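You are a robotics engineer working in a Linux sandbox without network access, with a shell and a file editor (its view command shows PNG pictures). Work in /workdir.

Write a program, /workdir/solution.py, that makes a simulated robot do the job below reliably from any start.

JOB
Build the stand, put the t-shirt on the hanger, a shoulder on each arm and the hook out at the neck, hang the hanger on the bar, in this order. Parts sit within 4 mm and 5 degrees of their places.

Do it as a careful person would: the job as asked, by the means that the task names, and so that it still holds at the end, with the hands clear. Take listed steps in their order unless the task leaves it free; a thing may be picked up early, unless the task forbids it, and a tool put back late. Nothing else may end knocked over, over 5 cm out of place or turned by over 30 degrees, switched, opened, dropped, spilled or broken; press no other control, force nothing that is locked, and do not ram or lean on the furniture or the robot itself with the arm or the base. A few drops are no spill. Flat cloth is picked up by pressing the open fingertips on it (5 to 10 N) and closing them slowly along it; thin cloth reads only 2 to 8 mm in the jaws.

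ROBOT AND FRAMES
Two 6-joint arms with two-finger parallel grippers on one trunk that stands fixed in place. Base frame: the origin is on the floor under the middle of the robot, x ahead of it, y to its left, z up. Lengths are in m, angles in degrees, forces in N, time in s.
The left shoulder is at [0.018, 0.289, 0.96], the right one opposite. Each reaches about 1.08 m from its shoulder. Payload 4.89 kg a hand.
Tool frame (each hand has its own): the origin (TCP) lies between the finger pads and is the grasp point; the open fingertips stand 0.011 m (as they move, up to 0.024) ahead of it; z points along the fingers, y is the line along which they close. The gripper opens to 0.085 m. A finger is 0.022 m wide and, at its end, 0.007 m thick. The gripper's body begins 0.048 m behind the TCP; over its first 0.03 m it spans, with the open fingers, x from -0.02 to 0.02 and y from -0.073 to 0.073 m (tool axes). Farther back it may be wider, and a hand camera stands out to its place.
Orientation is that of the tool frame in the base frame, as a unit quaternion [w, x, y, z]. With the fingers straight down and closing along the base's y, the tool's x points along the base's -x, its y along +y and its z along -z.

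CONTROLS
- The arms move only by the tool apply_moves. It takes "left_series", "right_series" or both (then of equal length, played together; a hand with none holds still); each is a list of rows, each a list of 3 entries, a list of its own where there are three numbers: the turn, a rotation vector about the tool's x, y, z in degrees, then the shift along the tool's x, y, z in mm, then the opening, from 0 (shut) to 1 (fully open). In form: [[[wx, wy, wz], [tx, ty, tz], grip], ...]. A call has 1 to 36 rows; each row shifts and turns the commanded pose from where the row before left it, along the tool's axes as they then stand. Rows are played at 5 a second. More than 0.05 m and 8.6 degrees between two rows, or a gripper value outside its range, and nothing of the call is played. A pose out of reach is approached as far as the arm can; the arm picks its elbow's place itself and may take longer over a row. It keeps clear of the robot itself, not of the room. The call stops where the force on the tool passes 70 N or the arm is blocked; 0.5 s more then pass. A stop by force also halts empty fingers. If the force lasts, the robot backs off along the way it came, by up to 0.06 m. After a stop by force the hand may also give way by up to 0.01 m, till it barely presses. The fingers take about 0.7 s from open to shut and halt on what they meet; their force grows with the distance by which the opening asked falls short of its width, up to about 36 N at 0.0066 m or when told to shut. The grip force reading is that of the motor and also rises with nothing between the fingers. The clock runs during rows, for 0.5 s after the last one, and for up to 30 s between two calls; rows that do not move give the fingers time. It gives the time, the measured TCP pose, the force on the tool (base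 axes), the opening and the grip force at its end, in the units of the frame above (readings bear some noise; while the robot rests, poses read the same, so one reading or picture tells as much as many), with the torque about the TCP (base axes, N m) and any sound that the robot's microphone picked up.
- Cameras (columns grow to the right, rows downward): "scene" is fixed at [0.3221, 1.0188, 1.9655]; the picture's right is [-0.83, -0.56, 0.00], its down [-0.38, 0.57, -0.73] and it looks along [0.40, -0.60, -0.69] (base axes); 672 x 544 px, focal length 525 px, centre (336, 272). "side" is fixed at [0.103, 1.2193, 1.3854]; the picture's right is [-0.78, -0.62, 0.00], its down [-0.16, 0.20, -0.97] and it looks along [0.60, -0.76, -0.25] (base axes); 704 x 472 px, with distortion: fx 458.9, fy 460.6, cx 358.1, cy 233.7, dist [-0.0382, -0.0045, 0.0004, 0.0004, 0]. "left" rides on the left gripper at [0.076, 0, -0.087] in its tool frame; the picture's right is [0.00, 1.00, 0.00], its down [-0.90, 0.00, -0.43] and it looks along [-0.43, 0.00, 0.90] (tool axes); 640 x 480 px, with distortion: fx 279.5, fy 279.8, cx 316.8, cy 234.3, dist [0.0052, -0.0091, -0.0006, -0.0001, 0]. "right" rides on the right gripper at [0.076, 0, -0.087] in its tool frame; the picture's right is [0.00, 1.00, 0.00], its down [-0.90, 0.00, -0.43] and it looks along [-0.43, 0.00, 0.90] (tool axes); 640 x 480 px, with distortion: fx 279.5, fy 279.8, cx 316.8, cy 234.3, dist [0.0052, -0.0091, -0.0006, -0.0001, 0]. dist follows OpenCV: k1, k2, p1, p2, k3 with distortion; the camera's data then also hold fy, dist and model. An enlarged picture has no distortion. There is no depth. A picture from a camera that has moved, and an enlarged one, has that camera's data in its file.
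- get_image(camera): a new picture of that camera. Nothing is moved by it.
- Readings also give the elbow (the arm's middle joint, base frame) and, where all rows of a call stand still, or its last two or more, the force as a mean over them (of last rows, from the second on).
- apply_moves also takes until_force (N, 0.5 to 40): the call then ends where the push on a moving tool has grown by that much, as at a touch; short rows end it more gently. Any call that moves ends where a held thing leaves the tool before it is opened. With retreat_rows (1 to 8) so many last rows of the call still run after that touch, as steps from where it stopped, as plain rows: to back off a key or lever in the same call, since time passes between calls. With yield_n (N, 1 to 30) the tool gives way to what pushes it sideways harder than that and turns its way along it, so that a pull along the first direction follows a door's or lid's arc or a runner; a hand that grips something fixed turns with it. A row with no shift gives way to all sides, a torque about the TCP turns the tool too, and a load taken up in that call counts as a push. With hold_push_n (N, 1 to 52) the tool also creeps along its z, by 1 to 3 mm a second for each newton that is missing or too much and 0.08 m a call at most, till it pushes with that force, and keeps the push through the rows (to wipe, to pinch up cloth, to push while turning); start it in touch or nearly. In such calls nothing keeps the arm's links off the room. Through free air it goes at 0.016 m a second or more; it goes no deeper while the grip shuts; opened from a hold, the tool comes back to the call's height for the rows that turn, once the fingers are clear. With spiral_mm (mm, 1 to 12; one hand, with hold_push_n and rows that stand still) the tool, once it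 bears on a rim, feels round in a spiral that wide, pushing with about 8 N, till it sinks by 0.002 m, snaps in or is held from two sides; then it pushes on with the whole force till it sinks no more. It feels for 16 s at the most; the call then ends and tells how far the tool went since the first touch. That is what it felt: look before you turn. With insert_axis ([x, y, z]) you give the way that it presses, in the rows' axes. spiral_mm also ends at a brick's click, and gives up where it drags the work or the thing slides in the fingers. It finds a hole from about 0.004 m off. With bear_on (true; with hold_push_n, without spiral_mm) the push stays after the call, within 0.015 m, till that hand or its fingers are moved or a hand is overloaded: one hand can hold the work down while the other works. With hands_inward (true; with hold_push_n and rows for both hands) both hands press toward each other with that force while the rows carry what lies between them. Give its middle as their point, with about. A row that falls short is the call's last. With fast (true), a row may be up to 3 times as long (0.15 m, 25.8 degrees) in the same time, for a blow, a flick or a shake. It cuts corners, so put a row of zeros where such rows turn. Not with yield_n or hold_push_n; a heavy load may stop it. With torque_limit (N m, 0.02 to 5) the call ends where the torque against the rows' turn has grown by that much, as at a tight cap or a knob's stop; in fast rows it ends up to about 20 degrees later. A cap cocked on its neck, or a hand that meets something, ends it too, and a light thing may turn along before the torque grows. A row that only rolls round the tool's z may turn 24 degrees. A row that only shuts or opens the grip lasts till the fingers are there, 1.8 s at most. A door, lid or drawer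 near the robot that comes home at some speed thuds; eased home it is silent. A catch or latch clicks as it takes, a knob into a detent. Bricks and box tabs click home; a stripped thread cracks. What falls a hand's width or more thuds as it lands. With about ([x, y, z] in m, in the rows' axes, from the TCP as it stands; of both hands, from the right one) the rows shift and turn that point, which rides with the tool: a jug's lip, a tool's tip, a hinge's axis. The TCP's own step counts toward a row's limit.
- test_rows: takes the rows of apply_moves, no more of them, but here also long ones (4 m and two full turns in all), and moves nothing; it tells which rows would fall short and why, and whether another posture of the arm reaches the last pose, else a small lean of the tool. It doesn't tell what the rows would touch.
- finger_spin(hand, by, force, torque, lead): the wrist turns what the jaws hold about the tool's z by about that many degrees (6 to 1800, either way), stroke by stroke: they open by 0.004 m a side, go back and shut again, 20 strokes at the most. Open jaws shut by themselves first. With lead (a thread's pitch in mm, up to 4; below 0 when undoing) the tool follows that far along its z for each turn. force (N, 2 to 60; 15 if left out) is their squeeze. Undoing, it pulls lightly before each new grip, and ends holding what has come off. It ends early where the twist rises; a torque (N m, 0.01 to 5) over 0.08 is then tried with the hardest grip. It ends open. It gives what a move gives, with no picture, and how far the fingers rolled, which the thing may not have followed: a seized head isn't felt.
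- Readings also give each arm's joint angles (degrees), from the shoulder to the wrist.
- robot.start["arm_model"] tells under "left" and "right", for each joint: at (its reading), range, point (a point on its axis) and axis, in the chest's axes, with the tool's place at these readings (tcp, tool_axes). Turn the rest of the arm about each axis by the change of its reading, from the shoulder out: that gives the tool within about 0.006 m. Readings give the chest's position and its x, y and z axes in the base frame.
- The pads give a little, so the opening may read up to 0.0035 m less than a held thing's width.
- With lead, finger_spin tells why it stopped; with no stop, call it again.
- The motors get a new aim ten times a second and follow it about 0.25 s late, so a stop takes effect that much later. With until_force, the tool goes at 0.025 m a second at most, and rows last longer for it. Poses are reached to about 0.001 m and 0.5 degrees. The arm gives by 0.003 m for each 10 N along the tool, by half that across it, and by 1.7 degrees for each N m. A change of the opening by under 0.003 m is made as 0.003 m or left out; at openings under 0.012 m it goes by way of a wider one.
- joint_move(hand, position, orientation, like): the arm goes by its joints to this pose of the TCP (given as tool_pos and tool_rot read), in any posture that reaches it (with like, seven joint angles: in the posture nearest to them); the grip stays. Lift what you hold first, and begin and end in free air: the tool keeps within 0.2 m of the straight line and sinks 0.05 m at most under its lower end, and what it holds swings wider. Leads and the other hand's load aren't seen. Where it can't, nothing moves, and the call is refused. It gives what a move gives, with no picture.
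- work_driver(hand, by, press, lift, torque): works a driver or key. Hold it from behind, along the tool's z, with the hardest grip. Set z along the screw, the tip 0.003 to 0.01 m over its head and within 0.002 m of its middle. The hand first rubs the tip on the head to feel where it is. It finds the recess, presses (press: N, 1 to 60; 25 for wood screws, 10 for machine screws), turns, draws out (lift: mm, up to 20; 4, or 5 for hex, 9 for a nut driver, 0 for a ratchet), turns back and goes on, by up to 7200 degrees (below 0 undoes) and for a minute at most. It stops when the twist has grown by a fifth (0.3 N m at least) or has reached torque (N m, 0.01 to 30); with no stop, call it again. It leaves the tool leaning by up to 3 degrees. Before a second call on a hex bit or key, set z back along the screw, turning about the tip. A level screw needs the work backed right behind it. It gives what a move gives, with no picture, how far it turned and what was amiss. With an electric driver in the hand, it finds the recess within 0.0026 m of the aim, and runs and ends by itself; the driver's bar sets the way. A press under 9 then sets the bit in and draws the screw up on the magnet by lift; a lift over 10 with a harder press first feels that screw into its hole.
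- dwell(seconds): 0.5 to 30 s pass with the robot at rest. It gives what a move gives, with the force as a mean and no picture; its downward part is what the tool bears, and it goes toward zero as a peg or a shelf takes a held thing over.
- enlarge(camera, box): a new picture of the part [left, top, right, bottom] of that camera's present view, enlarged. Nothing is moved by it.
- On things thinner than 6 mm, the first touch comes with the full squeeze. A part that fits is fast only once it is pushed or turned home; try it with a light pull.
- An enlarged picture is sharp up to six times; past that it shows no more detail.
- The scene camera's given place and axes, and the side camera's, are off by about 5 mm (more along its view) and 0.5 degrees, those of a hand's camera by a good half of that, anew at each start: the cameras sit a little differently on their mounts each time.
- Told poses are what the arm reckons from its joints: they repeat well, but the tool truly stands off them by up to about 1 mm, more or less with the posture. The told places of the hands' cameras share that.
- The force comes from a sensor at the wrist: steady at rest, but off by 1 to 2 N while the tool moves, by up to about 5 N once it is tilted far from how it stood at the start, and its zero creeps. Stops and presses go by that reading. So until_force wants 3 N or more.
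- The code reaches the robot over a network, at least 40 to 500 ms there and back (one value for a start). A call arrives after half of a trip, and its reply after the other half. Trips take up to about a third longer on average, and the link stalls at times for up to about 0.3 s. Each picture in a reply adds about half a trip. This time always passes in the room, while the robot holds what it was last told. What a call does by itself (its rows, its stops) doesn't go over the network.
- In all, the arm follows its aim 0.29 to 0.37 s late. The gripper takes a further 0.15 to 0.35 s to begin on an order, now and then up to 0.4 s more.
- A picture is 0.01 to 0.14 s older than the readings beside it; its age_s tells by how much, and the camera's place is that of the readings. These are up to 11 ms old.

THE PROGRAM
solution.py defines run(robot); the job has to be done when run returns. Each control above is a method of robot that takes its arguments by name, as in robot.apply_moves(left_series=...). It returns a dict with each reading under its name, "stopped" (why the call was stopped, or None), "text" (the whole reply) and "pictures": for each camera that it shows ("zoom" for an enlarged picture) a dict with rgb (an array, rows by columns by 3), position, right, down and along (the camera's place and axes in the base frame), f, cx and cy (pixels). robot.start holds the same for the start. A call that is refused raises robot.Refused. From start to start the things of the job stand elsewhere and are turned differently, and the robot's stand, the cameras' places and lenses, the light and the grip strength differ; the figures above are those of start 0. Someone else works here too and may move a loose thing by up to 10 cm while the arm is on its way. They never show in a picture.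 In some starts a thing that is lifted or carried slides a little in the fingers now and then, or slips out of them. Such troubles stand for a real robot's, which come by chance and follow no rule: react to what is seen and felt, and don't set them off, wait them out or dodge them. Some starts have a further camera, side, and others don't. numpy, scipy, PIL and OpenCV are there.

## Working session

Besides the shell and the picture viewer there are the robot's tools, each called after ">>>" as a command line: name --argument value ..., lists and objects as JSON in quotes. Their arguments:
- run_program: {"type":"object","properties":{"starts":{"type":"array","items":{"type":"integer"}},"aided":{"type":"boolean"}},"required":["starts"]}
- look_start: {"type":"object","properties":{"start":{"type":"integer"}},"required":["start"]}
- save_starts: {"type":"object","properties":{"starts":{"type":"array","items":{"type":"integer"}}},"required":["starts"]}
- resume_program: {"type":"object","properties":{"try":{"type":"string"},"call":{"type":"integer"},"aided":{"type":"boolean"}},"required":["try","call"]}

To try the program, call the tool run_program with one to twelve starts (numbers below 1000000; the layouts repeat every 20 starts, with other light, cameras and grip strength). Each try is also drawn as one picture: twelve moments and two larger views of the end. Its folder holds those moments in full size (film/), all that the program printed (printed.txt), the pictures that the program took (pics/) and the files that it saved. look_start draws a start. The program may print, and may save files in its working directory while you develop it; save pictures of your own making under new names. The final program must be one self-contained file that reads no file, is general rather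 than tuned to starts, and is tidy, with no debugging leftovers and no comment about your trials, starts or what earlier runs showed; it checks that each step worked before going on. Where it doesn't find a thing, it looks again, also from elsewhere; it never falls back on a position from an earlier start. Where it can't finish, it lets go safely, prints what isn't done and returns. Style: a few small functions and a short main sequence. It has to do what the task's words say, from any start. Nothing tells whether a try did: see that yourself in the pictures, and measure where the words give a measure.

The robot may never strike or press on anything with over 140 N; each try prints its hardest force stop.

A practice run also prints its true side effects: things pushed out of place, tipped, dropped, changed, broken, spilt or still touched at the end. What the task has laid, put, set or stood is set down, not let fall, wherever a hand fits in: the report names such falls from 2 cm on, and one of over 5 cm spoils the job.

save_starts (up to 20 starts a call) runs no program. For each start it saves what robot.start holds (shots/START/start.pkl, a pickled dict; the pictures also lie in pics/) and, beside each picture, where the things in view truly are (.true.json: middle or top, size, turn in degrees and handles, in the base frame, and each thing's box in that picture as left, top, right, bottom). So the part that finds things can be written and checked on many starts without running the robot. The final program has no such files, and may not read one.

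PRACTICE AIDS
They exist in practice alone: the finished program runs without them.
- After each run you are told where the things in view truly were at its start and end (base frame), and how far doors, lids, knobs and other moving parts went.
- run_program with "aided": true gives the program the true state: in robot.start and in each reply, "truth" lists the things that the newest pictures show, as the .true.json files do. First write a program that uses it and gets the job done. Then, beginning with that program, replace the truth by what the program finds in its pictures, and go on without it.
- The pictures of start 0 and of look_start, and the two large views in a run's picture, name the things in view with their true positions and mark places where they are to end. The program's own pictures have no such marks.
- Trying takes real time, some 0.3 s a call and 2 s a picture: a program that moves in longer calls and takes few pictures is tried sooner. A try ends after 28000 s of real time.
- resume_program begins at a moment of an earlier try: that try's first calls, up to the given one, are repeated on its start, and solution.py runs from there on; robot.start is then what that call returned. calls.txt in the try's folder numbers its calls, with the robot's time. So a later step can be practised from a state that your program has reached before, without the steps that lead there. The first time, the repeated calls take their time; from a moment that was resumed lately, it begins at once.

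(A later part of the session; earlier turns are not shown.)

```bash
cd /workdir && wc -l src/*.py && cat build.sh && cat src/a_core.py src/b_kin.py
```

```text
  193 src/a_core.py
   65 src/b_kin.py
   77 src/c_cam.py
  135 src/d_plan.py
   76 src/e_parts.py
  237 src/f_see.py
  152 src/g_find.py
  167 src/h_hold.py
  363 src/i_stand.py
  155 src/j_shirt.py
  290 src/k_hanger.py
 1910 total
#!/bin/bash
# usage: build.sh exp.py  -> solution.py = src/*.py + exp
cd /workdir; cat src/[a-y]_*.py > solution.py; echo >> solution.py; echo >> solution.py; cat "$@" >> solution.py; python3 -m py_compile solution.py
from contextlib import contextmanager, suppress
from itertools import chain as iter_chain, product

import numpy as np
import cv2
from scipy import ndimage
from scipy.spatial.distance import cdist
from scipy.spatial.transform import Rotation

HANDS = ('left', 'right')
OTHER = {'left': 'right', 'right': 'left'}
SIDE = {'left': 1, 'right': -1}
X, Y, Z = np.eye(3)
SPAN = 0.085


class Failed(Exception):
    """A step did not work."""


def unit(v):
    return np.asarray(v, float) / np.linalg.norm(v)


def turn(axis, degrees):
    return Rotation.from_rotvec(unit(axis) * np.radians(degrees)).as_matrix()


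def frame(p, R=np.eye(3)):
    T = np.eye(4)
    T[:3, :3], T[:3, 3] = R, p
    return T


def aim(p, along, camera_side):
    """Tool pose at p with the fingers along `along` and the camera toward `camera_side`."""
    z = unit(along)
    y = unit(np.cross(z, camera_side))
    return frame(p, np.column_stack([np.cross(y, z), y, z]))


def tool(p, yaw=0.0, lean=0.0, roll=0.0):
    """Tool pose: fingers down, leaned by `lean` toward the heading `yaw`, rolled about themselves."""
    return frame(p, turn(Z, yaw) @ turn(Y, 180 - lean) @ turn(Z, roll))


def shifted(T, d):
    return frame(T[:3, 3] + d, T[:3, :3])


def heading(degrees):
    return np.array([np.cos(np.radians(degrees)), np.sin(np.radians(degrees)), 0.0])


def yaw_of(v):
    return float(np.degrees(np.arctan2(v[1], v[0])))


def wrap(degrees, period=360):
    return (degrees + period / 2) % period - period / 2


def angle_between(A, B):
    return float(np.degrees(Rotation.from_matrix(A[:3, :3].T @ B[:3, :3]).magnitude()))


def blend(A, B, s):
    w = Rotation.from_matrix(A[:3, :3].T @ B[:3, :3]).as_rotvec()
    return frame(A[:3, 3] + s * (B[:3, 3] - A[:3, 3]), A[:3, :3] @ Rotation.from_rotvec(w * s).as_matrix())


def steps_between(A, B, step, swing):
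    return max(1, int(np.ceil(max(np.linalg.norm(B[:3, 3] - A[:3, 3]) / step, angle_between(A, B) / swing))))


def choose(options, rate, trouble):
    """The first option that rates well, else the best one that is possible at all."""
    best, top = None, 0
    for option in options:
        score = rate(option)
        if score >= 0.7:
            return option
        if score > top:
            best, top = option, score
    if not top:
        raise Failed(trouble)
    return best


def retry(rig, step, times):
    for attempt in range(times - 1):
        try:
            return step(rig, attempt)
        except Failed as trouble:
            print(f'{trouble}; trying again')
    return step(rig, times - 1)


def rows_of(start, poses, grip):
    rows = []
    for k, T in enumerate(poses):
        D = np.linalg.inv(start) @ T
        rows.append([np.degrees(Rotation.from_matrix(D[:3, :3]).as_rotvec()).tolist(), (D[:3, 3] * 1000).tolist(),
                     float(grip[k] if np.ndim(grip) else grip)])
        start = T
    return rows


class Rig:
    """The robot, its last readings and what it knows of the things round it."""

    def __init__(self, robot):
        self.robot = robot
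        self.now = dict(robot.start)
        self.fixed = {}
        self.loose = []
        self.held = dict.fromkeys(HANDS)
        self.sockets = {}
        self.sleeve = None
        self.random = np.random.default_rng(0)
        self.mounts = {h: np.zeros(3) for h in HANDS}
        self.grip = dict.fromkeys(HANDS, 1.0)

    def call(self, name, **args):
        try:
            reply = getattr(self.robot, name)(**args)
        except self.robot.Refused as refusal:
            raise Failed(f'the robot refused {name}: {refusal}') from None
        self.now.update(reply)
        return reply

    def pose(self, hand):
        w, x, y, z = self.now[hand + '_tool_rot']
        return frame(self.now[hand + '_tool_pos'], Rotation.from_quat([x, y, z, w]).as_matrix())

    def gap(self, hand):
        return self.now[hand + '_finger_gap']

    def force(self, hand):
        return np.array(self.now[hand + '_force'])

    def torque(self, hand):
        return np.array(self.now[hand + '_torque'])

    def joints(self, hand):
        return np.delete(np.array(self.now[hand + '_joint angles']), 2)

    def play(self, paths, grips=None, **options):
        """Plays equally long lists of poses; returns why it was stopped, or None."""
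        self.grip.update(grips or {})
        rows = {h: rows_of(self.pose(h), path, self.grip[h]) for h, path in paths.items()}
        for h in paths:
            self.grip[h] = rows[h][-1][2]
        count = len(next(iter(rows.values())))
        for k in range(0, count, 36):
            reply = self.call('apply_moves', **{h + '_series': r[k:k + 36] for h, r in rows.items()}, **options)
            if reply['stopped']:
                return reply['stopped']
        return None

    def move(self, step=0.04, swing=8.0, rest=0, grips=None, options=None, **goals):
        """Straight moves through one pose or a list of poses for each hand named."""
        goals = {h: (g if isinstance(g, list) else [g]) for h, g in goals.items()}
        at = {h: self.pose(h) for h in goals}
        paths = {h: [] for h in goals}
        for k in range(len(next(iter(goals.values())))):
            n = max(steps_between(at[h], goals[h][k], step, swing) for h in goals)
            for h in goals:
                paths[h] += [blend(at[h], goals[h][k], (i + 1) / n) for i in range(n)]
                at[h] = goals[h][k]
        for h in goals:
            paths[h] += [at[h]] * rest
        return self.play(paths, grips, **(options or {}))

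    def go(self, hand, goal, **args):
        return self.move(**{hand: goal}, **args)

    def jaws(self, hand, opening, rows=3):
        self.play({hand: [self.pose(hand)] * rows}, {hand: opening})
        return self.gap(hand)

    def picture(self, camera, box=None):
        """A picture, with the camera's place corrected and a mask of what the robot doesn't hide."""
        if box is None:
            pic = self.call('get_image', camera=camera)['pictures'][camera]
        else:
            pic = self.call('enlarge', camera=camera, box=[int(v) for v in box])['pictures']['zoom']
        pic = {key: np.array(value) if isinstance(value, list) else value for key, value in pic.items()}
        balls = [arm_balls(h, self.joints(h), self.gap(h), NOTHING) for h in HANDS if h != camera]
        if camera in HANDS:
            pic['position'] = pic['position'] + self.pose(camera)[:3, :3] @ self.mounts[camera]
            balls.append(carried(self.pose(camera), np.vstack([HAND_BALLS[[2, 5, 6, 7]], finger_balls(self.gap(camera))])))
        return dict(pic, clear=clear_of(pic, np.vstack(balls)))


# ---------------------------------------------------------------- the arms

SHOULDER = np.array([0.06, 0.42, 0.96])
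UPPER, FORE, OFFSET, WRIST, HAND_LENGTH = 0.425, 0.392, 0.134, 0.1, 0.242
TOOL_AT_ZERO = np.array([[-1.0, 0, 0], [0, 0, -1], [0, -1, 0]])
LIMITS = np.array([[-170, 170], [-95, 112], [2, 164], [-66, 273], [-170, 170], [-175, 175]], float)
MIRROR = np.diag([1.0, -1, 1, 1])


def rot(k, degrees):
    c, s = np.cos(np.radians(degrees)), np.sin(np.radians(degrees))
    i, j = (k + 1) % 3, (k + 2) % 3
    R = np.eye(3)
    R[i, i], R[i, j], R[j, i], R[j, j] = c, -s, s, c
    return R


def links(hand, q):
    """Tool pose and the corner points of the arm for six joint angles."""
    R1 = rot(2, -q[0])
    R2 = R1 @ rot(1, q[1])
    R3 = R2 @ rot(1, q[2])
    R4 = R3 @ rot(1, -q[3])
    R = R4 @ rot(0, q[4]) @ rot(1, q[5]) @ TOOL_AT_ZERO
    out = R1[:, 1]
    elbow = SHOULDER + UPPER * R2[:, 2]
    fore = elbow + FORE * R3[:, 2]
    knee = fore - OFFSET * out
    wrist = knee + WRIST * R4[:, 0]
    T = frame(wrist + HAND_LENGTH * R[:, 2], R)
    points = np.array([SHOULDER - 0.138 * out, elbow - 0.138 * out, elbow - 0.007 * out, fore - 0.007 * out, knee, wrist])
    return (T, points) if hand == 'left' else (MIRROR @ T @ MIRROR, points * [1, -1, 1])


def joints_for(hand, T, flip=1):
    """Joint angles that reach T with the elbow up, or None; `flip` picks the wrist's side."""
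    T = T if hand == 'left' else MIRROR @ T @ MIRROR
    w = T[:3, 3] - HAND_LENGTH * T[:3, 2] - SHOULDER
    radius = np.hypot(w[0], w[1])
    if radius < OFFSET + 0.01:
        return None
    swing = np.degrees(np.arctan2(w[1], w[0]) + np.arcsin(OFFSET / radius))
    R1 = rot(2, -swing)
    w, R = R1 @ w, R1 @ T[:3, :3] @ TOOL_AT_ZERO.T
    q5 = flip * np.degrees(np.arccos(np.clip(R[1, 1], -1, 1)))
    pitch = np.arctan2(flip * R[0, 1], flip * R[2, 1])
    q6 = np.degrees(np.arctan2(flip * R[1, 0], -flip * R[1, 2]))
    x, z = w[0] - WRIST * np.cos(pitch), w[2] + WRIST * np.sin(pitch)
    c = (x * x + z * z - UPPER ** 2 - FORE ** 2) / (2 * UPPER * FORE)
    if abs(c) > 1:
        return None
    q3 = np.arccos(c)
    q2 = np.arctan2(x, z) - np.arctan2(FORE * np.sin(q3), UPPER + FORE * np.cos(q3))
    q4 = wrap(np.degrees(q2 + q3 - pitch) - 103.5) + 103.5
    return np.array([-swing, np.degrees(q2), np.degrees(q3), q4, q5, q6])


def slack(q):
    """How far, in degrees, a posture is from the joints' ends, the stretched elbow and lined-up axes."""
    if q is None:
        return -100.0
    ahead = np.sin(np.radians([q[1], q[1] + q[2], 90 + q[1] + q[2] - q[3]])) @ [UPPER, FORE, WRIST]
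    return float(min(*(q - LIMITS[:, 0]), *(LIMITS[:, 1] - q), q[2] - 12, abs(q[4]) - 15, 165 - abs(q[4]), 400 * (ahead - 0.08)))
```

```bash
cd /workdir && cat src/h_hold.py src/i_stand.py
```

```text
# ---------------------------------------------------------------- picking, passing and setting down

WIDTH = {'tube': 0.016, 'joiner': 0.025, 'hook': 0.027, 'head': 0.025, 'bar': 0.016, 'knob': 0.025, 'hanger': 0.005}
ROUND = ('tube', 'joiner', 'head', 'knob')
MEETING_PLACE = np.array([0.66, 0, 1.12])


def grip(point, yaw, lean, roll=0, short=0.004):
    """A tool pose in a part's frame, with the pads' middle a little short of a point."""
    G = tool(point, yaw, lean, roll)
    return shifted(G, -short * G[:3, 2])


def side_grips(kind, hand):
    """Grips from the side, as they are needed high on a post."""
    if kind == 'tube':
        return [grip(s * Z, 0, lean, roll) for lean, roll in ((60, 0), (75, 0), (90, 0), (75, 180), (90, 180))
                for s in (0.125, 0.145, 0.11, 0.165, 0.185, 0.205, 0.225)]
    if kind == 'hook':
        return [grip([0.033, 0, 0.004], -SIDE[hand] * yaw, 90, -90 * SIDE[hand]) for yaw in (90, 100, 80)]
    if kind == 'bar':
        return [grip([0.16, 0, 0.008], yaw, 90, 90) for yaw in (-100, -110, -120)]
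    return [grip({'joiner': 0.055, 'head': 0.015, 'knob': 0.016}[kind] * Z, 0, lean) for lean in (90, 105, 75)]


def top_grips(kind):
    if kind == 'hook':
        return [frame(0.007 * Z, turn(X, over)) @ grip([x, 0, 0.001], yaw, lean)
                for over in (0, 180) for x in (0, 0.032) for yaw, lean in ((0, 20), (180, -20), (0, 0), (180, 0), (0, 35))]
    if kind == 'bar':
        return [grip([x, 0, 0.008], yaw, lean) for x in (0, 0.04, -0.04) for lean in (0, 20) for yaw in (0, 180)]
    return [grip({'joiner': 0.057, 'head': 0.045, 'knob': 0.02}[kind] * Z, 0, lean)
            for lean in {'tube': (), 'joiner': (40, 50), 'head': (15, 30), 'knob': (45,)}[kind]]


def likenesses(part, hand):
    """The poses in which a part looks the same."""
    poses = [part.pose]
    if part.kind in ('tube', 'joiner'):
        poses.append(part.pose @ frame(SOLIDS[part.kind][0][1], turn(Y, 180) @ turn(Z, 180)))
    if part.kind == 'bar':
        poses.append(part.pose @ frame(0 * Z, turn(Z, 180)))
    if part.kind in ROUND and abs(part.pose[2, 2]) > 0.9:
        foot = min(poses, key=lambda T: T[2, 3])[:3, 3]
        poses = [frame(foot, turn(Z, outward(hand, foot) + yaw)) for yaw in (0, 15, -15, 30, -30, 50, -50, 70, -70, 90, -90)]
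    return poses


def above_table(T):
    """A tool pose drawn back along the fingers till their tips clear the table."""
    lack = TABLE + 0.0005 - (T[2, 3] + 0.024 * T[2, 2] - 0.011 * abs(T[2, 0]) - 0.022 * abs(T[2, 1]))
    return shifted(T, max(lack, 0) * T[:3, 2] / T[2, 2])


def opening_for(kind):
    return (WIDTH[kind] + (0.014 if kind in LONG else 0.022)) / SPAN


def holds(rig, hand):
    """Whether the part is still in the hand; forgets it if not."""
    if rig.held[hand] and rig.gap(hand) < 0.003:
        rig.held[hand] = None
    return bool(rig.held[hand])


def held_pose(rig, hand):
    return rig.pose(hand) @ rig.held[hand].pose


def let_go(rig, hand, away=None):
    rig.jaws(hand, min(1, (rig.gap(hand) + 0.02) / SPAN), 2)
    rig.held[hand] = None
    if away is not None:
        rig.go(hand, shifted(rig.pose(hand), away), step=0.025)


def close_on(rig, hand, kind, T):
    """Shuts the jaws on a part that stands at T."""
    if not 0.003 < rig.jaws(hand, 0, 1) < WIDTH[kind] + 0.004:
        let_go(rig, hand, -0.07 * rig.pose(hand)[:3, 2])
        raise Failed(f'the {hand} hand missed the {kind}')
    if kind in ROUND:
        T = T @ frame(0 * Z, turn(Z, yaw_of(rig.pose(hand)[:3, 2] @ T[:3, :3])))
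    rig.held[hand] = Part(kind, np.linalg.inv(rig.pose(hand)) @ T)


def pickups(rig, part, hand):
    """(ease, part pose, grip) of the ways in which a hand can take a part where it lies."""
    room = Room(rig, hand, gap=opening_for(part.kind) * SPAN, beside=NOTHING, without=[part, 'shirt'])
    for G, P in product(side_grips(part.kind, hand) + top_grips(part.kind), likenesses(part, hand)):
        T = P @ G
        if T[2, 2] < -0.6 and abs(T[2, 1]) < 0.1:
            T = above_table(T)
            if (ease := room.ease(T, shifted(T, 0.08 * Z))) > 0:
                yield ease, P, np.linalg.inv(P) @ T


def pick(rig, hand, part, P, G):
    T = P @ G
    above = shifted(T, 0.08 * (Z - T[2, 1] * T[:3, 1]))
    travel(rig, hand, above, opening_for(part.kind))
    if rig.go(hand, T, step=0.005, options=dict(until_force=6)) and rig.pose(hand)[2, 3] > T[2, 3] + 0.004:
        rig.go(hand, above)
        raise Failed(f'something is in the way to the {part.kind}')
    close_on(rig, hand, part.kind, P)
    rig.loose.remove(part)
    if rig.go(hand, shifted(T, 0.09 * Z), step=0.02) or not holds(rig, hand):
        raise Failed(f'the {part.kind} slipped')


def meetings(rig, giver, kind, G, wanted):
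    """(ease, giver's pose, taker's pose) of the ways to pass a part held by grip G to one of the wanted grips."""
    taker = OTHER[giver]
    for G2, b, a in product(wanted, (35, 20, 50, 0), (35, 50, 20, 65) if kind in ROUND else (None,)):
        if kind == 'tube' and abs(G2[2, 3] - G[2, 3]) < 0.05:
            continue
        spin = -SIDE[taker] * b - yaw_of(G2[:3, 2])
        place = MEETING_PLACE - G2[2, 3] * Z
        over = turn(G2[:3, 2], 180 if G[2, 2] > 0.6 else 0)
        giving = frame(place, turn(Z, spin if a is None else -SIDE[giver] * a) @ over) @ G
        taking = frame(place, turn(Z, spin) @ over) @ G2
        if slack(q := joints_for(giver, giving)) > 8:
            room = Room(rig, taker, gap=0.04, beside=arm_balls(giver, q, WIDTH[kind], NOTHING))
            if (ease := room.ease(taking, shifted(taking, -0.07 * taking[:3, 2]))) > 0:
                yield ease, giving, taking


def take_over(rig, taker, T):
    """The taker grips, at the pose T, the part that the other hand holds."""
    part = rig.held[OTHER[taker]]
    travel(rig, taker, shifted(T, -0.07 * T[:3, 2]), 0.45)
    if not holds(rig, OTHER[taker]) or rig.go(taker, T, step=0.005, options=dict(until_force=8)):
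        rig.go(taker, shifted(T, -0.07 * T[:3, 2]))
        raise Failed(f'the {part.kind} is not where the {taker} hand reached for it')
    close_on(rig, taker, part.kind, rig.pose(OTHER[taker]) @ part.pose)


def hand_over(rig, giver, giving, taking):
    park(rig, OTHER[giver])
    travel(rig, giver, giving)
    take_over(rig, OTHER[giver], taking)
    let_go(rig, giver, -0.08 * giving[:3, 2])
    park(rig, giver)


def set_down(rig, hand):
    """Puts the held part on a free spot of the table that both hands reach."""
    kind, G = rig.held[hand].kind, np.linalg.inv(rig.held[hand].pose)
    park(rig, OTHER[hand])
    room = Room(rig, hand, gap=0.05, load=NOTHING)
    ahead = (rig.sockets['left'][0] + rig.sockets['right'][0]) / 2

    def rate(P):
        balls = Part(kind, P).balls()
        free = min(distances(balls, room.things).min() / 0.06, (balls[:, 0].min() - ahead + 0.3) / 0.02)
        return min(free, room.ease(above_table(P @ G), shifted(P @ G, 0.08 * Z))) if free > 0 else 0

    spots = product(RESTS[kind], (0, 0.06, -0.06, 0.12, -0.12, 0.2, -0.2), (0.22, 0.17, 0.26), (0, 30, -30, 60, -60, 90, -90, 135, -135, 180))
    poses = (frame([ahead - back, y, TABLE], turn(Z, outward(hand, [ahead - back, y, 0]) + yaw)) @ rest for rest, y, back, yaw in spots)
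    P = choose((shifted(P, (P[:3, 3] - middle_of(kind, P)) * [1, 1, 0]) for P in poses if (P @ G)[2, 2] < -0.5), rate, f'no room to set the {kind} down')
    travel(rig, hand, shifted(P @ G, 0.08 * Z))
    rig.go(hand, shifted(P @ G, 0.02 * Z), step=0.02)
    rig.go(hand, shifted(P @ G, -0.01 * Z), step=0.002, options=dict(until_force=4))
    let_go(rig, hand, 0.09 * Z)
    rig.loose.append(Part(kind, P))


# ---------------------------------------------------------------- building the stand

class Joint:
    """Where a part goes on a post: the heights of the mouth that it enters and of its seat, and the mouth's shape."""

    def __init__(self, kind, mouth, seat, shape):
        self.kind, self.mouth, self.seat, self.shape = kind, mouth, seat, shape


TUBE_END = [rod(-0.04, 0, 0.008)]
JOINTS = [Joint('tube', SOCKET_TOP, 0.732, [rod(0, 0.0001, 0.00845), rod(-0.03, 0, 0.0143)]),
          Joint('joiner', 1.067, 1.032, TUBE_END),
          Joint('tube', 1.108, 1.073, [rod(0, 0.0001, 0.00845), rod(-0.04, 0, 0.0125)]),
          Joint('hook', 1.408, 1.108, TUBE_END),
          Joint('head', 1.408, 1.372, TUBE_END)]
BAR_JOINT = Joint('bar', 1.444, 1.415, [rod(-0.029, 0, 0.004), rod(-0.05, -0.029, 0.0125)])
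KNOB_JOINT = Joint('knob', 1.444, 1.431, [rod(-0.013, 0, 0.004), rod(-0.029, -0.013, 0.0135), rod(-0.013, -0.029, 0.0135)])
HOVER, BAR_HEIGHT = 0.035, 1.423
GIVE = 0.0005  # how far a level hand gives for each N
BAR_GIVE = 0.008  # how far the bar's far eye gives in the grip for each N m
LEAN_RATE = 125  # by how many degrees a leaning post's head tilts for each m that it stands aside
PECKS = [0 * X] + [0.002 * heading(a) for a in (0, 180, 60, 240, 120, 300)]


def on_post(rig, hand, height):
    return np.r_[rig.sockets[hand][:2], height]


def seatings(rig, hand, joint, G):
    """(ease, pose at the mouth) of the ways in which a hand can seat a part that it holds by grip G."""
    room = Room(rig, hand, gap=0.045, load=NOTHING, beside=NOTHING, without=[hand, 'bar'])
    mouth = on_post(rig, hand, joint.mouth)
    if joint.kind in ROUND:
        yaws = [outward(hand, mouth) - SIDE[hand] * yaw for yaw in (0, -12, 12, -25, 25, -40, 40)]
    else:
        yaws = [yaw_of(rig.sockets[hand] - rig.sockets[OTHER[hand]])]
    for yaw in yaws:
        P = frame(mouth - (0.2 * heading(yaw) if joint is BAR_JOINT else 0), turn(Z, yaw))
        if (ease := room.ease(shifted(P @ G, 0.025 * Z), shifted(P @ G, (joint.seat - joint.mouth) * Z))) > 0:
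            yield ease, P


def easiest(ways):
    """The first of (ease, ...) tuples with room to spare, else the easiest; (0,) if there is none."""
    return choose(iter_chain(ways, [(0.0,)]), lambda way: way[0] + 1e-9, '')


def passing(rig, giver, joint, G):
    taker = OTHER[giver]
    wanted = (G2 for G2 in side_grips(joint.kind, taker) if easiest(seatings(rig, taker, joint, G2))[0] > 0.3)
    return easiest(meetings(rig, giver, joint.kind, G, wanted))


def plans(rig, joint, server):
    """(ease, hand, part, part pose, grip) of the ways to get a part into the server's hand."""
    for hand in (server, OTHER[server]):
        onward = {}
        for part in sorted((p for p in rig.loose if p.kind == joint.kind), key=lambda p: -p.middle[1] * (1 if p.kind == 'tube' else SIDE[hand])):
            for ease, P, G in pickups(rig, part, hand):
                key = G.round(3).tobytes()
                if key not in onward:
                    onward[key] = (easiest(seatings(rig, hand, joint, G)) if hand == server else passing(rig, hand, joint, G))[0]
                yield min(ease, onward[key] + 0.01 * ease), hand, part, P, G


def fetch(rig, joint, server):
    """Picks up a part for the joint, after a fresh look at it; returns the hand that has it."""
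    seen, last = [], []
    for attempt in range(9):
        ease, *plan = easiest(plans(rig, joint, server))
        unseen = [part for part in rig.loose if part.kind == joint.kind and part not in seen]
        if not ease and not unseen:
            survey(rig, attempt)
            continue
        hand, part = plan[:2] if ease else (HANDS[int(unseen[0].middle[1] < 0)], unseen[0])
        park(rig, OTHER[hand])
        if ease and part in last and np.linalg.norm(part.middle - looked) < 0.025:
            pick(rig, *plan)
            return hand
        looked, last = part.middle, inspect(rig, hand, part)
        seen += last
    raise Failed(f'no {joint.kind} is to be had')


def bring(rig, joint, server):
    """Gets a part into the server's hand, held so that it can be seated; returns its pose at the mouth."""
    for _ in range(5):
        hand = next((h for h in HANDS if holds(rig, h)), None) or fetch(rig, joint, server)
        G = np.linalg.inv(rig.held[hand].pose)
        ease, *poses = easiest(seatings(rig, hand, joint, G))
        if hand == server and ease:
            return poses[0]
        ease, *poses = passing(rig, hand, joint, G) if hand != server else (0,)
        if ease:
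            hand_over(rig, hand, *poses)
        else:
            set_down(rig, hand)
    raise Failed(f'the {server} hand gets no good hold of the {joint.kind}')


def views_of(rig, hand, point, count):
    """Pictures of a point from different sides: by this hand's camera if it shows the point, and by the other hand's."""
    other, own = OTHER[hand], camera_at(rig, hand, rig.pose(hand))
    pics = [zoom_on(rig, hand, point, 0.15)] if in_view(own, point - 0.025 * Z) and in_view(own, point + 0.025 * Z) else []

    def likeness(way):
        return max([0.62] + [tool(point, *way)[:3, 2] @ unit(point - pic['position']) for pic in pics])

    while len(pics) < count:
        ways = sorted(product(np.array([60, 70, 50, 40, 30, 20, 10]) * SIDE[hand] + rig.random.uniform(-5, 5), (65, 80, 102, 52)), key=likeness)
        views = [(distance, *way, SIDE[other] * roll, off)
                 for way in ways if likeness(way) < 0.9 for distance, roll, off in product((0.3, 0.4), (0, 45, 90), (25, 12))]
        pics.append(look_at(rig, other, point, 0.17, views))
    return pics


def compare(rig, hand, post, joint, end, views=2):
    """The poses of a post's mouth and of the held part's end above it. Both come from the same pictures, whose errors cancel."""
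    mouth, lean = on_post(rig, post, joint.mouth), 0.015 + 0.045 * (joint.mouth - SOCKET_TOP)
    pics = views_of(rig, hand, (mouth + end[:3, 3]) / 2, views)
    return (locate(pics, frame(mouth), joint.shape, [lean, lean, 0.004], f'top of the {post} post')[:3, 3],
            locate(pics, end, ENDS[joint.kind], [0.03 if joint is BAR_JOINT else 0.014, 0.014, 0.012], joint.kind))


def forward(T):
    return heading(yaw_of(T[:3, 2]))


@contextmanager
def hovering(rig, hand, P):
    """Brings the held part from the front to just above the pose P, and draws the hand back afterwards."""
    T = shifted(P, HOVER * Z) @ np.linalg.inv(rig.held[hand].pose)
    park(rig, OTHER[hand])
    travel(rig, hand, shifted(T, -0.07 * forward(T)))
    try:
        if not holds(rig, hand) or rig.go(hand, T, step=0.02):
            raise Failed('the part slipped')
        yield
    finally:
        rig.go(hand, shifted(rig.pose(hand), -0.07 * forward(T)), step=0.025)


def feel_in(place, depth=0.01, force=4):
    """Pecks round a mouth till the part goes in. `place` moves it by an offset from there and returns its height."""
    for spot in PECKS:
        place(spot + 0.004 * Z, step=0.01)
        if place(spot - depth * Z, step=0.0012, options=dict(until_force=force)) < -0.62 * depth:
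            return spot
        place(spot + 0.004 * Z, step=0.01)
    place(HOVER * Z, step=0.01)
    raise Failed('the part does not go in')


def placer(rig, hand, P):
    G = np.linalg.inv(rig.held[hand].pose)

    def place(offset, **how):
        rig.go(hand, shifted(P, offset) @ G, **how)
        return (rig.pose(hand) @ np.linalg.inv(G))[2, 3] - P[2, 3]

    return place


def slide_home(rig, hand, place, way):
    """Lowers a part along `way` till it bears on its seat, and opens the jaws."""
    for force in (6, 14):
        place(way + 0.006 * Z, step=0.004, options=dict(until_force=force))
        above = place(way - 0.012 * Z, step=0.0012, options=dict(until_force=force)) - way[2]
        if above < 0.005 or not holds(rig, hand):
            break
    if holds(rig, hand) and not -0.01 < above < 0.02:
        place(HOVER * Z, step=0.01)
        raise Failed(f'the {rig.held[hand].kind} finds no seat')
    let_go(rig, hand)


def press_from_above(rig, hand, top):
    """Presses on a knob with the side of the shut fingers, harder each time; tells whether it snapped home."""
    T = tool(top + 0.011 * Z, yaw_of(rig.pose(hand)[:3, 2]), 90)
    rig.go(hand, shifted(T, 0.015 * Z - 0.07 * T[:3, 2]), rest=2, grips={hand: 0})
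    rig.go(hand, shifted(T, 0.015 * Z))
    for force in (40, 55):
        down = shifted(T, -(0.005 + force * GIVE) * Z)
        rig.go(hand, [down] * 4 + [shifted(T, 0.015 * Z)], step=0.003)
        if done := 'snap' in rig.now['text']:
            break
    rig.go(hand, [shifted(T, 0.02 * Z), shifted(T, 0.02 * Z - 0.07 * T[:3, 2])], step=0.02)
    return done


def enter(rig, hand, joint, P):
    """Lines the hovering part up with its mouth and starts it there; returns its pose at the mouth."""
    for _ in range(3):
        mouth, end = compare(rig, hand, hand, joint, held_pose(rig, hand))
        rig.held[hand] = Part(joint.kind, np.linalg.inv(rig.pose(hand)) @ end)
        P = frame(mouth, P[:3, :3])
        placer(rig, hand, P)(HOVER * Z, step=0.02)
        if np.linalg.norm((mouth - end[:3, 3])[:2]) < 0.007:
            park(rig, OTHER[hand])
            return shifted(P, feel_in(placer(rig, hand, P), 0.006 if joint is KNOB_JOINT else 0.01, 9 if joint.mouth == SOCKET_TOP else 4))
    raise Failed(f'the {joint.kind} does not line up')


def mount(rig, hand, joint):
    """Puts one part on a post."""
    P = bring(rig, joint, hand)
    with hovering(rig, hand, P):
        P = enter(rig, hand, joint, P)
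        if joint.mouth == SOCKET_TOP:
            rig.sockets[hand] = np.r_[P[:2, 3], SOCKET_TOP]
        way = on_post(rig, hand, P[2, 3] + joint.seat - joint.mouth) - P[:3, 3]
        slide_home(rig, hand, placer(rig, hand, P), way)
        if joint.kind == 'hook':
            rig.fixed[hand, 'hook'] = Part('hook', shifted(P, way)).balls()
    raise_post(rig, hand, max(rig.fixed[hand][-1, 2], joint.seat + max(b[2] for _, b, _ in SOLIDS[joint.kind])))


def mount_knob(rig, hand):
    P = bring(rig, KNOB_JOINT, hand)
    with hovering(rig, hand, P):
        upright = (P - enter(rig, hand, KNOB_JOINT, P))[:3, 3] * [1, 1, 0]
        if np.linalg.norm(upright) > 0.004:
            rig.go(hand, shifted(rig.pose(hand), upright), step=0.003, options=dict(until_force=5))
        rig.go(hand, shifted(rig.pose(hand), -0.04 * Z), step=0.0012, options=dict(until_force=30))
        done = 'snap' in rig.now['text']
        let_go(rig, hand, 0.015 * Z)
    if not done and not press_from_above(rig, hand, P[:3, 3] + 0.018 * Z):
        print(f'the {hand} knob did not click')
    raise_post(rig, hand, KNOB_JOINT.seat + 0.031)


def bar_between(left, right, up=Z):
    """The pose of the bar whose eyes are in line with two points, with the left eye's foot on the first."""
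    along = unit(left - right)
    across = unit(np.cross(up, along))
    return frame(left - 0.2 * along, np.column_stack([along, across, np.cross(along, across)]))


def measure_bar(rig):
    """Finds where along it the left hand holds the bar, and how its eyes are rolled."""
    travel(rig, 'left', frame(MEETING_PLACE + 0.15 * Z, turn(Z, 90)) @ np.linalg.inv(rig.held['left'].pose))
    eye = held_pose(rig, 'left') @ frame(0.2 * X)
    pic = zoom_on(rig, 'left', placed(eye, 0.008 * Z), 0.11)
    for play in (0.025, 0.002):
        _, eye = edge_fit(pic, eye, ENDS['bar'], np.diag([play, 0.005, 0.002]) @ eye[:3, :3].T, [14 * eye[:3, 0]])
    rig.held['left'] = Part('bar', np.linalg.inv(rig.pose('left')) @ eye @ frame(-0.2 * X))


def far_eye_placer(rig, near, far):
    """As `placer`, for the bar's right eye over the pin `far`, while its left eye rides on the other pin at `near`."""
    G, free = np.linalg.inv(rig.held['left'].pose), rig.torque('left')

    def place(offset, **how):
        left, right = near + min(offset[2] + 0.01, 0) * Z, far + offset
        rig.go('left', bar_between(right + 0.4 * unit(left - right), right) @ G, swing=0.3, **how)
        borne = (free - rig.torque('left')) @ unit(np.cross(left - right, Z))
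        return placed(rig.pose('left') @ np.linalg.inv(G), -0.2 * X)[2] - far[2] + max(borne, 0) * BAR_GIVE

    return place


def mount_bar(rig):
    """Puts the bar's left eye on its pin, then the right one, and lowers the bar."""
    P = bring(rig, BAR_JOINT, 'left')
    measure_bar(rig)
    with hovering(rig, 'left', P @ frame(0.004 * Z, turn(Y, 1.2))):
        bar = held_pose(rig, 'left')
        near, left = compare(rig, 'left', 'left', BAR_JOINT, bar @ frame(0.2 * X), 1)
        far, right = compare(rig, 'left', 'right', BAR_JOINT, bar @ frame(-0.2 * X))
        bar = bar_between(left[:3, 3], right[:3, 3], bar[:3, 2] + right[:3, 2])
        far += placed(bar, -0.2 * X) - right[:3, 3]
        rig.held['left'] = Part('bar', np.linalg.inv(rig.pose('left')) @ bar)
        place = placer(rig, 'left', bar_between(near, far + 0.016 * Z))
        place(HOVER * Z, step=0.02, swing=1.5)
        near = near + feel_in(place) - 0.01 * Z
        try:
            lower = far_eye_placer(rig, near, far)
            slide_home(rig, 'left', lower, feel_in(lower, 0.007) + (BAR_JOINT.seat - BAR_JOINT.mouth) * Z)
        except Failed:
            place(HOVER * Z, step=0.01, swing=1.5)
            raise
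    rig.fixed['bar'] = chain(*(on_post(rig, h, BAR_HEIGHT) for h in HANDS), 0.02)


def adjust(rig, hand, room, grips, askew, right):
    """Takes a mounted part by one of the grips and moves it from one pose to another."""
    G = choose(grips, lambda G: room.ease(askew @ G, right @ G), f'the part is out of the {hand} hand\'s reach')
    travel(rig, hand, askew @ G @ frame(-0.07 * Z), 0.5)
    rig.go(hand, askew @ G, step=0.02)
    rig.jaws(hand, 0, 1)
    rig.go(hand, right @ G, step=0.004, swing=2)
    rig.jaws(hand, 0.5, 1)
    rig.go(hand, right @ G @ frame(-0.07 * Z), step=0.02)


def aim_hook(rig, hand):
    """Looks at a side hook from above and turns it on its post till it points straight outward."""
    P = frame(on_post(rig, hand, JOINTS[3].seat + 0.001), turn(Z, yaw_of(rig.sockets[hand] - rig.sockets[OTHER[hand]])))
    spot, room = placed(P, 0.025 * X), Room(rig, hand, gap=0.04, without=[hand, (hand, 'hook')])
    views = [(distance, yaw * SIDE[hand], lean, 0, 20) for lean in (35, 45, 55) for distance in (0.26, 0.34) for yaw in (-15, -30, 0, 15)]
    for _ in range(4):
        pic = look_at(rig, hand, spot, 0.15, views)
        score, seen = edge_fit(pic, P @ frame(0 * X, turn(Y, 6)), SOLIDS['hook'] + ENDS['hook'][:1], [0.016 * X, 0.01 * Y], [25 * Z])
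        off = wrap(yaw_of(seen[:3, 0]) - yaw_of(P[:3, 0]))
        if score < 0.4 or abs(off) < 2:
            break
        right = frame(seen[:3, 3], P[:3, :3])
        adjust(rig, hand, room, [shifted(G, -0.002 * Z) for G in side_grips('hook', hand)], right @ frame(0 * Z, turn(Z, off)), right)
    park(rig, hand)


def rail(rig):
    """The pose that the bar's middle has on upright posts, with y along the bar."""
    left, right = (on_post(rig, hand, BAR_HEIGHT) for hand in HANDS)
    return frame((left + right) / 2, turn(Z, yaw_of(left - right) - 90))


def measure_rail(rig):
    B = rail(rig)
    views = [(distance, yaw, lean, 0, 25) for lean in (125, 115) for distance in (0.3, 0.4, 0.5) for yaw in (-35, -45, -25, -55)]
    pic = look_at(rig, 'left', placed(B, 0.07 * Y), 0.35, views)
    score, B = edge_fit(pic, B, [rod(y * Y, (y + 0.05) * Y, 0.008) for y in np.linspace(-0.13, 0.12, 6)], [0.05 * B[:3, 0]], [6 * Z])
    if score < 0.2:
        raise Failed('the bar is not seen where it should be')
    return B


def straighten(rig):
    """The posts have play in their joints: draws the bar over the sockets till they stand upright."""
    upright = rail(rig)
    grips = [frame(-0.008 * Z, turn(Z, 90)) @ G for G in side_grips('bar', 'left')]
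    for attempt in range(4):
        off = np.linalg.inv(upright) @ measure_rail(rig)
        if abs(off[0, 3]) + 0.2 * abs(off[0, 1]) < 0.005:
            break
        leaning = upright @ off @ frame(0 * Z, turn(Y, LEAN_RATE * off[0, 3]))
        adjust(rig, 'left', Room(rig, 'left', gap=0.045, without=['left', 'bar']), grips, leaning, upright)
    park(rig, 'left')


def persist(rig, step, *args):
    """Tries a step up to five times; after a failure it looks over the table anew, unless the part is still in hand."""
    def once(rig, attempt):
        in_hand = [hand for hand in HANDS if holds(rig, hand)]
        if attempt and (not in_hand or attempt == 2):
            survey(rig, attempt)
        step(rig, *args)

    retry(rig, once, 5)


def build_stand(rig):
    for hand in HANDS:
        calibrate(rig, hand)
    retry(rig, survey, 3)
    for joint, hand in product(JOINTS, HANDS):
        persist(rig, mount, hand, joint)
    persist(rig, mount_bar)
    for step, hand in product((mount_knob, aim_hook), HANDS):
        persist(rig, step, hand)
    persist(rig, straighten)
```

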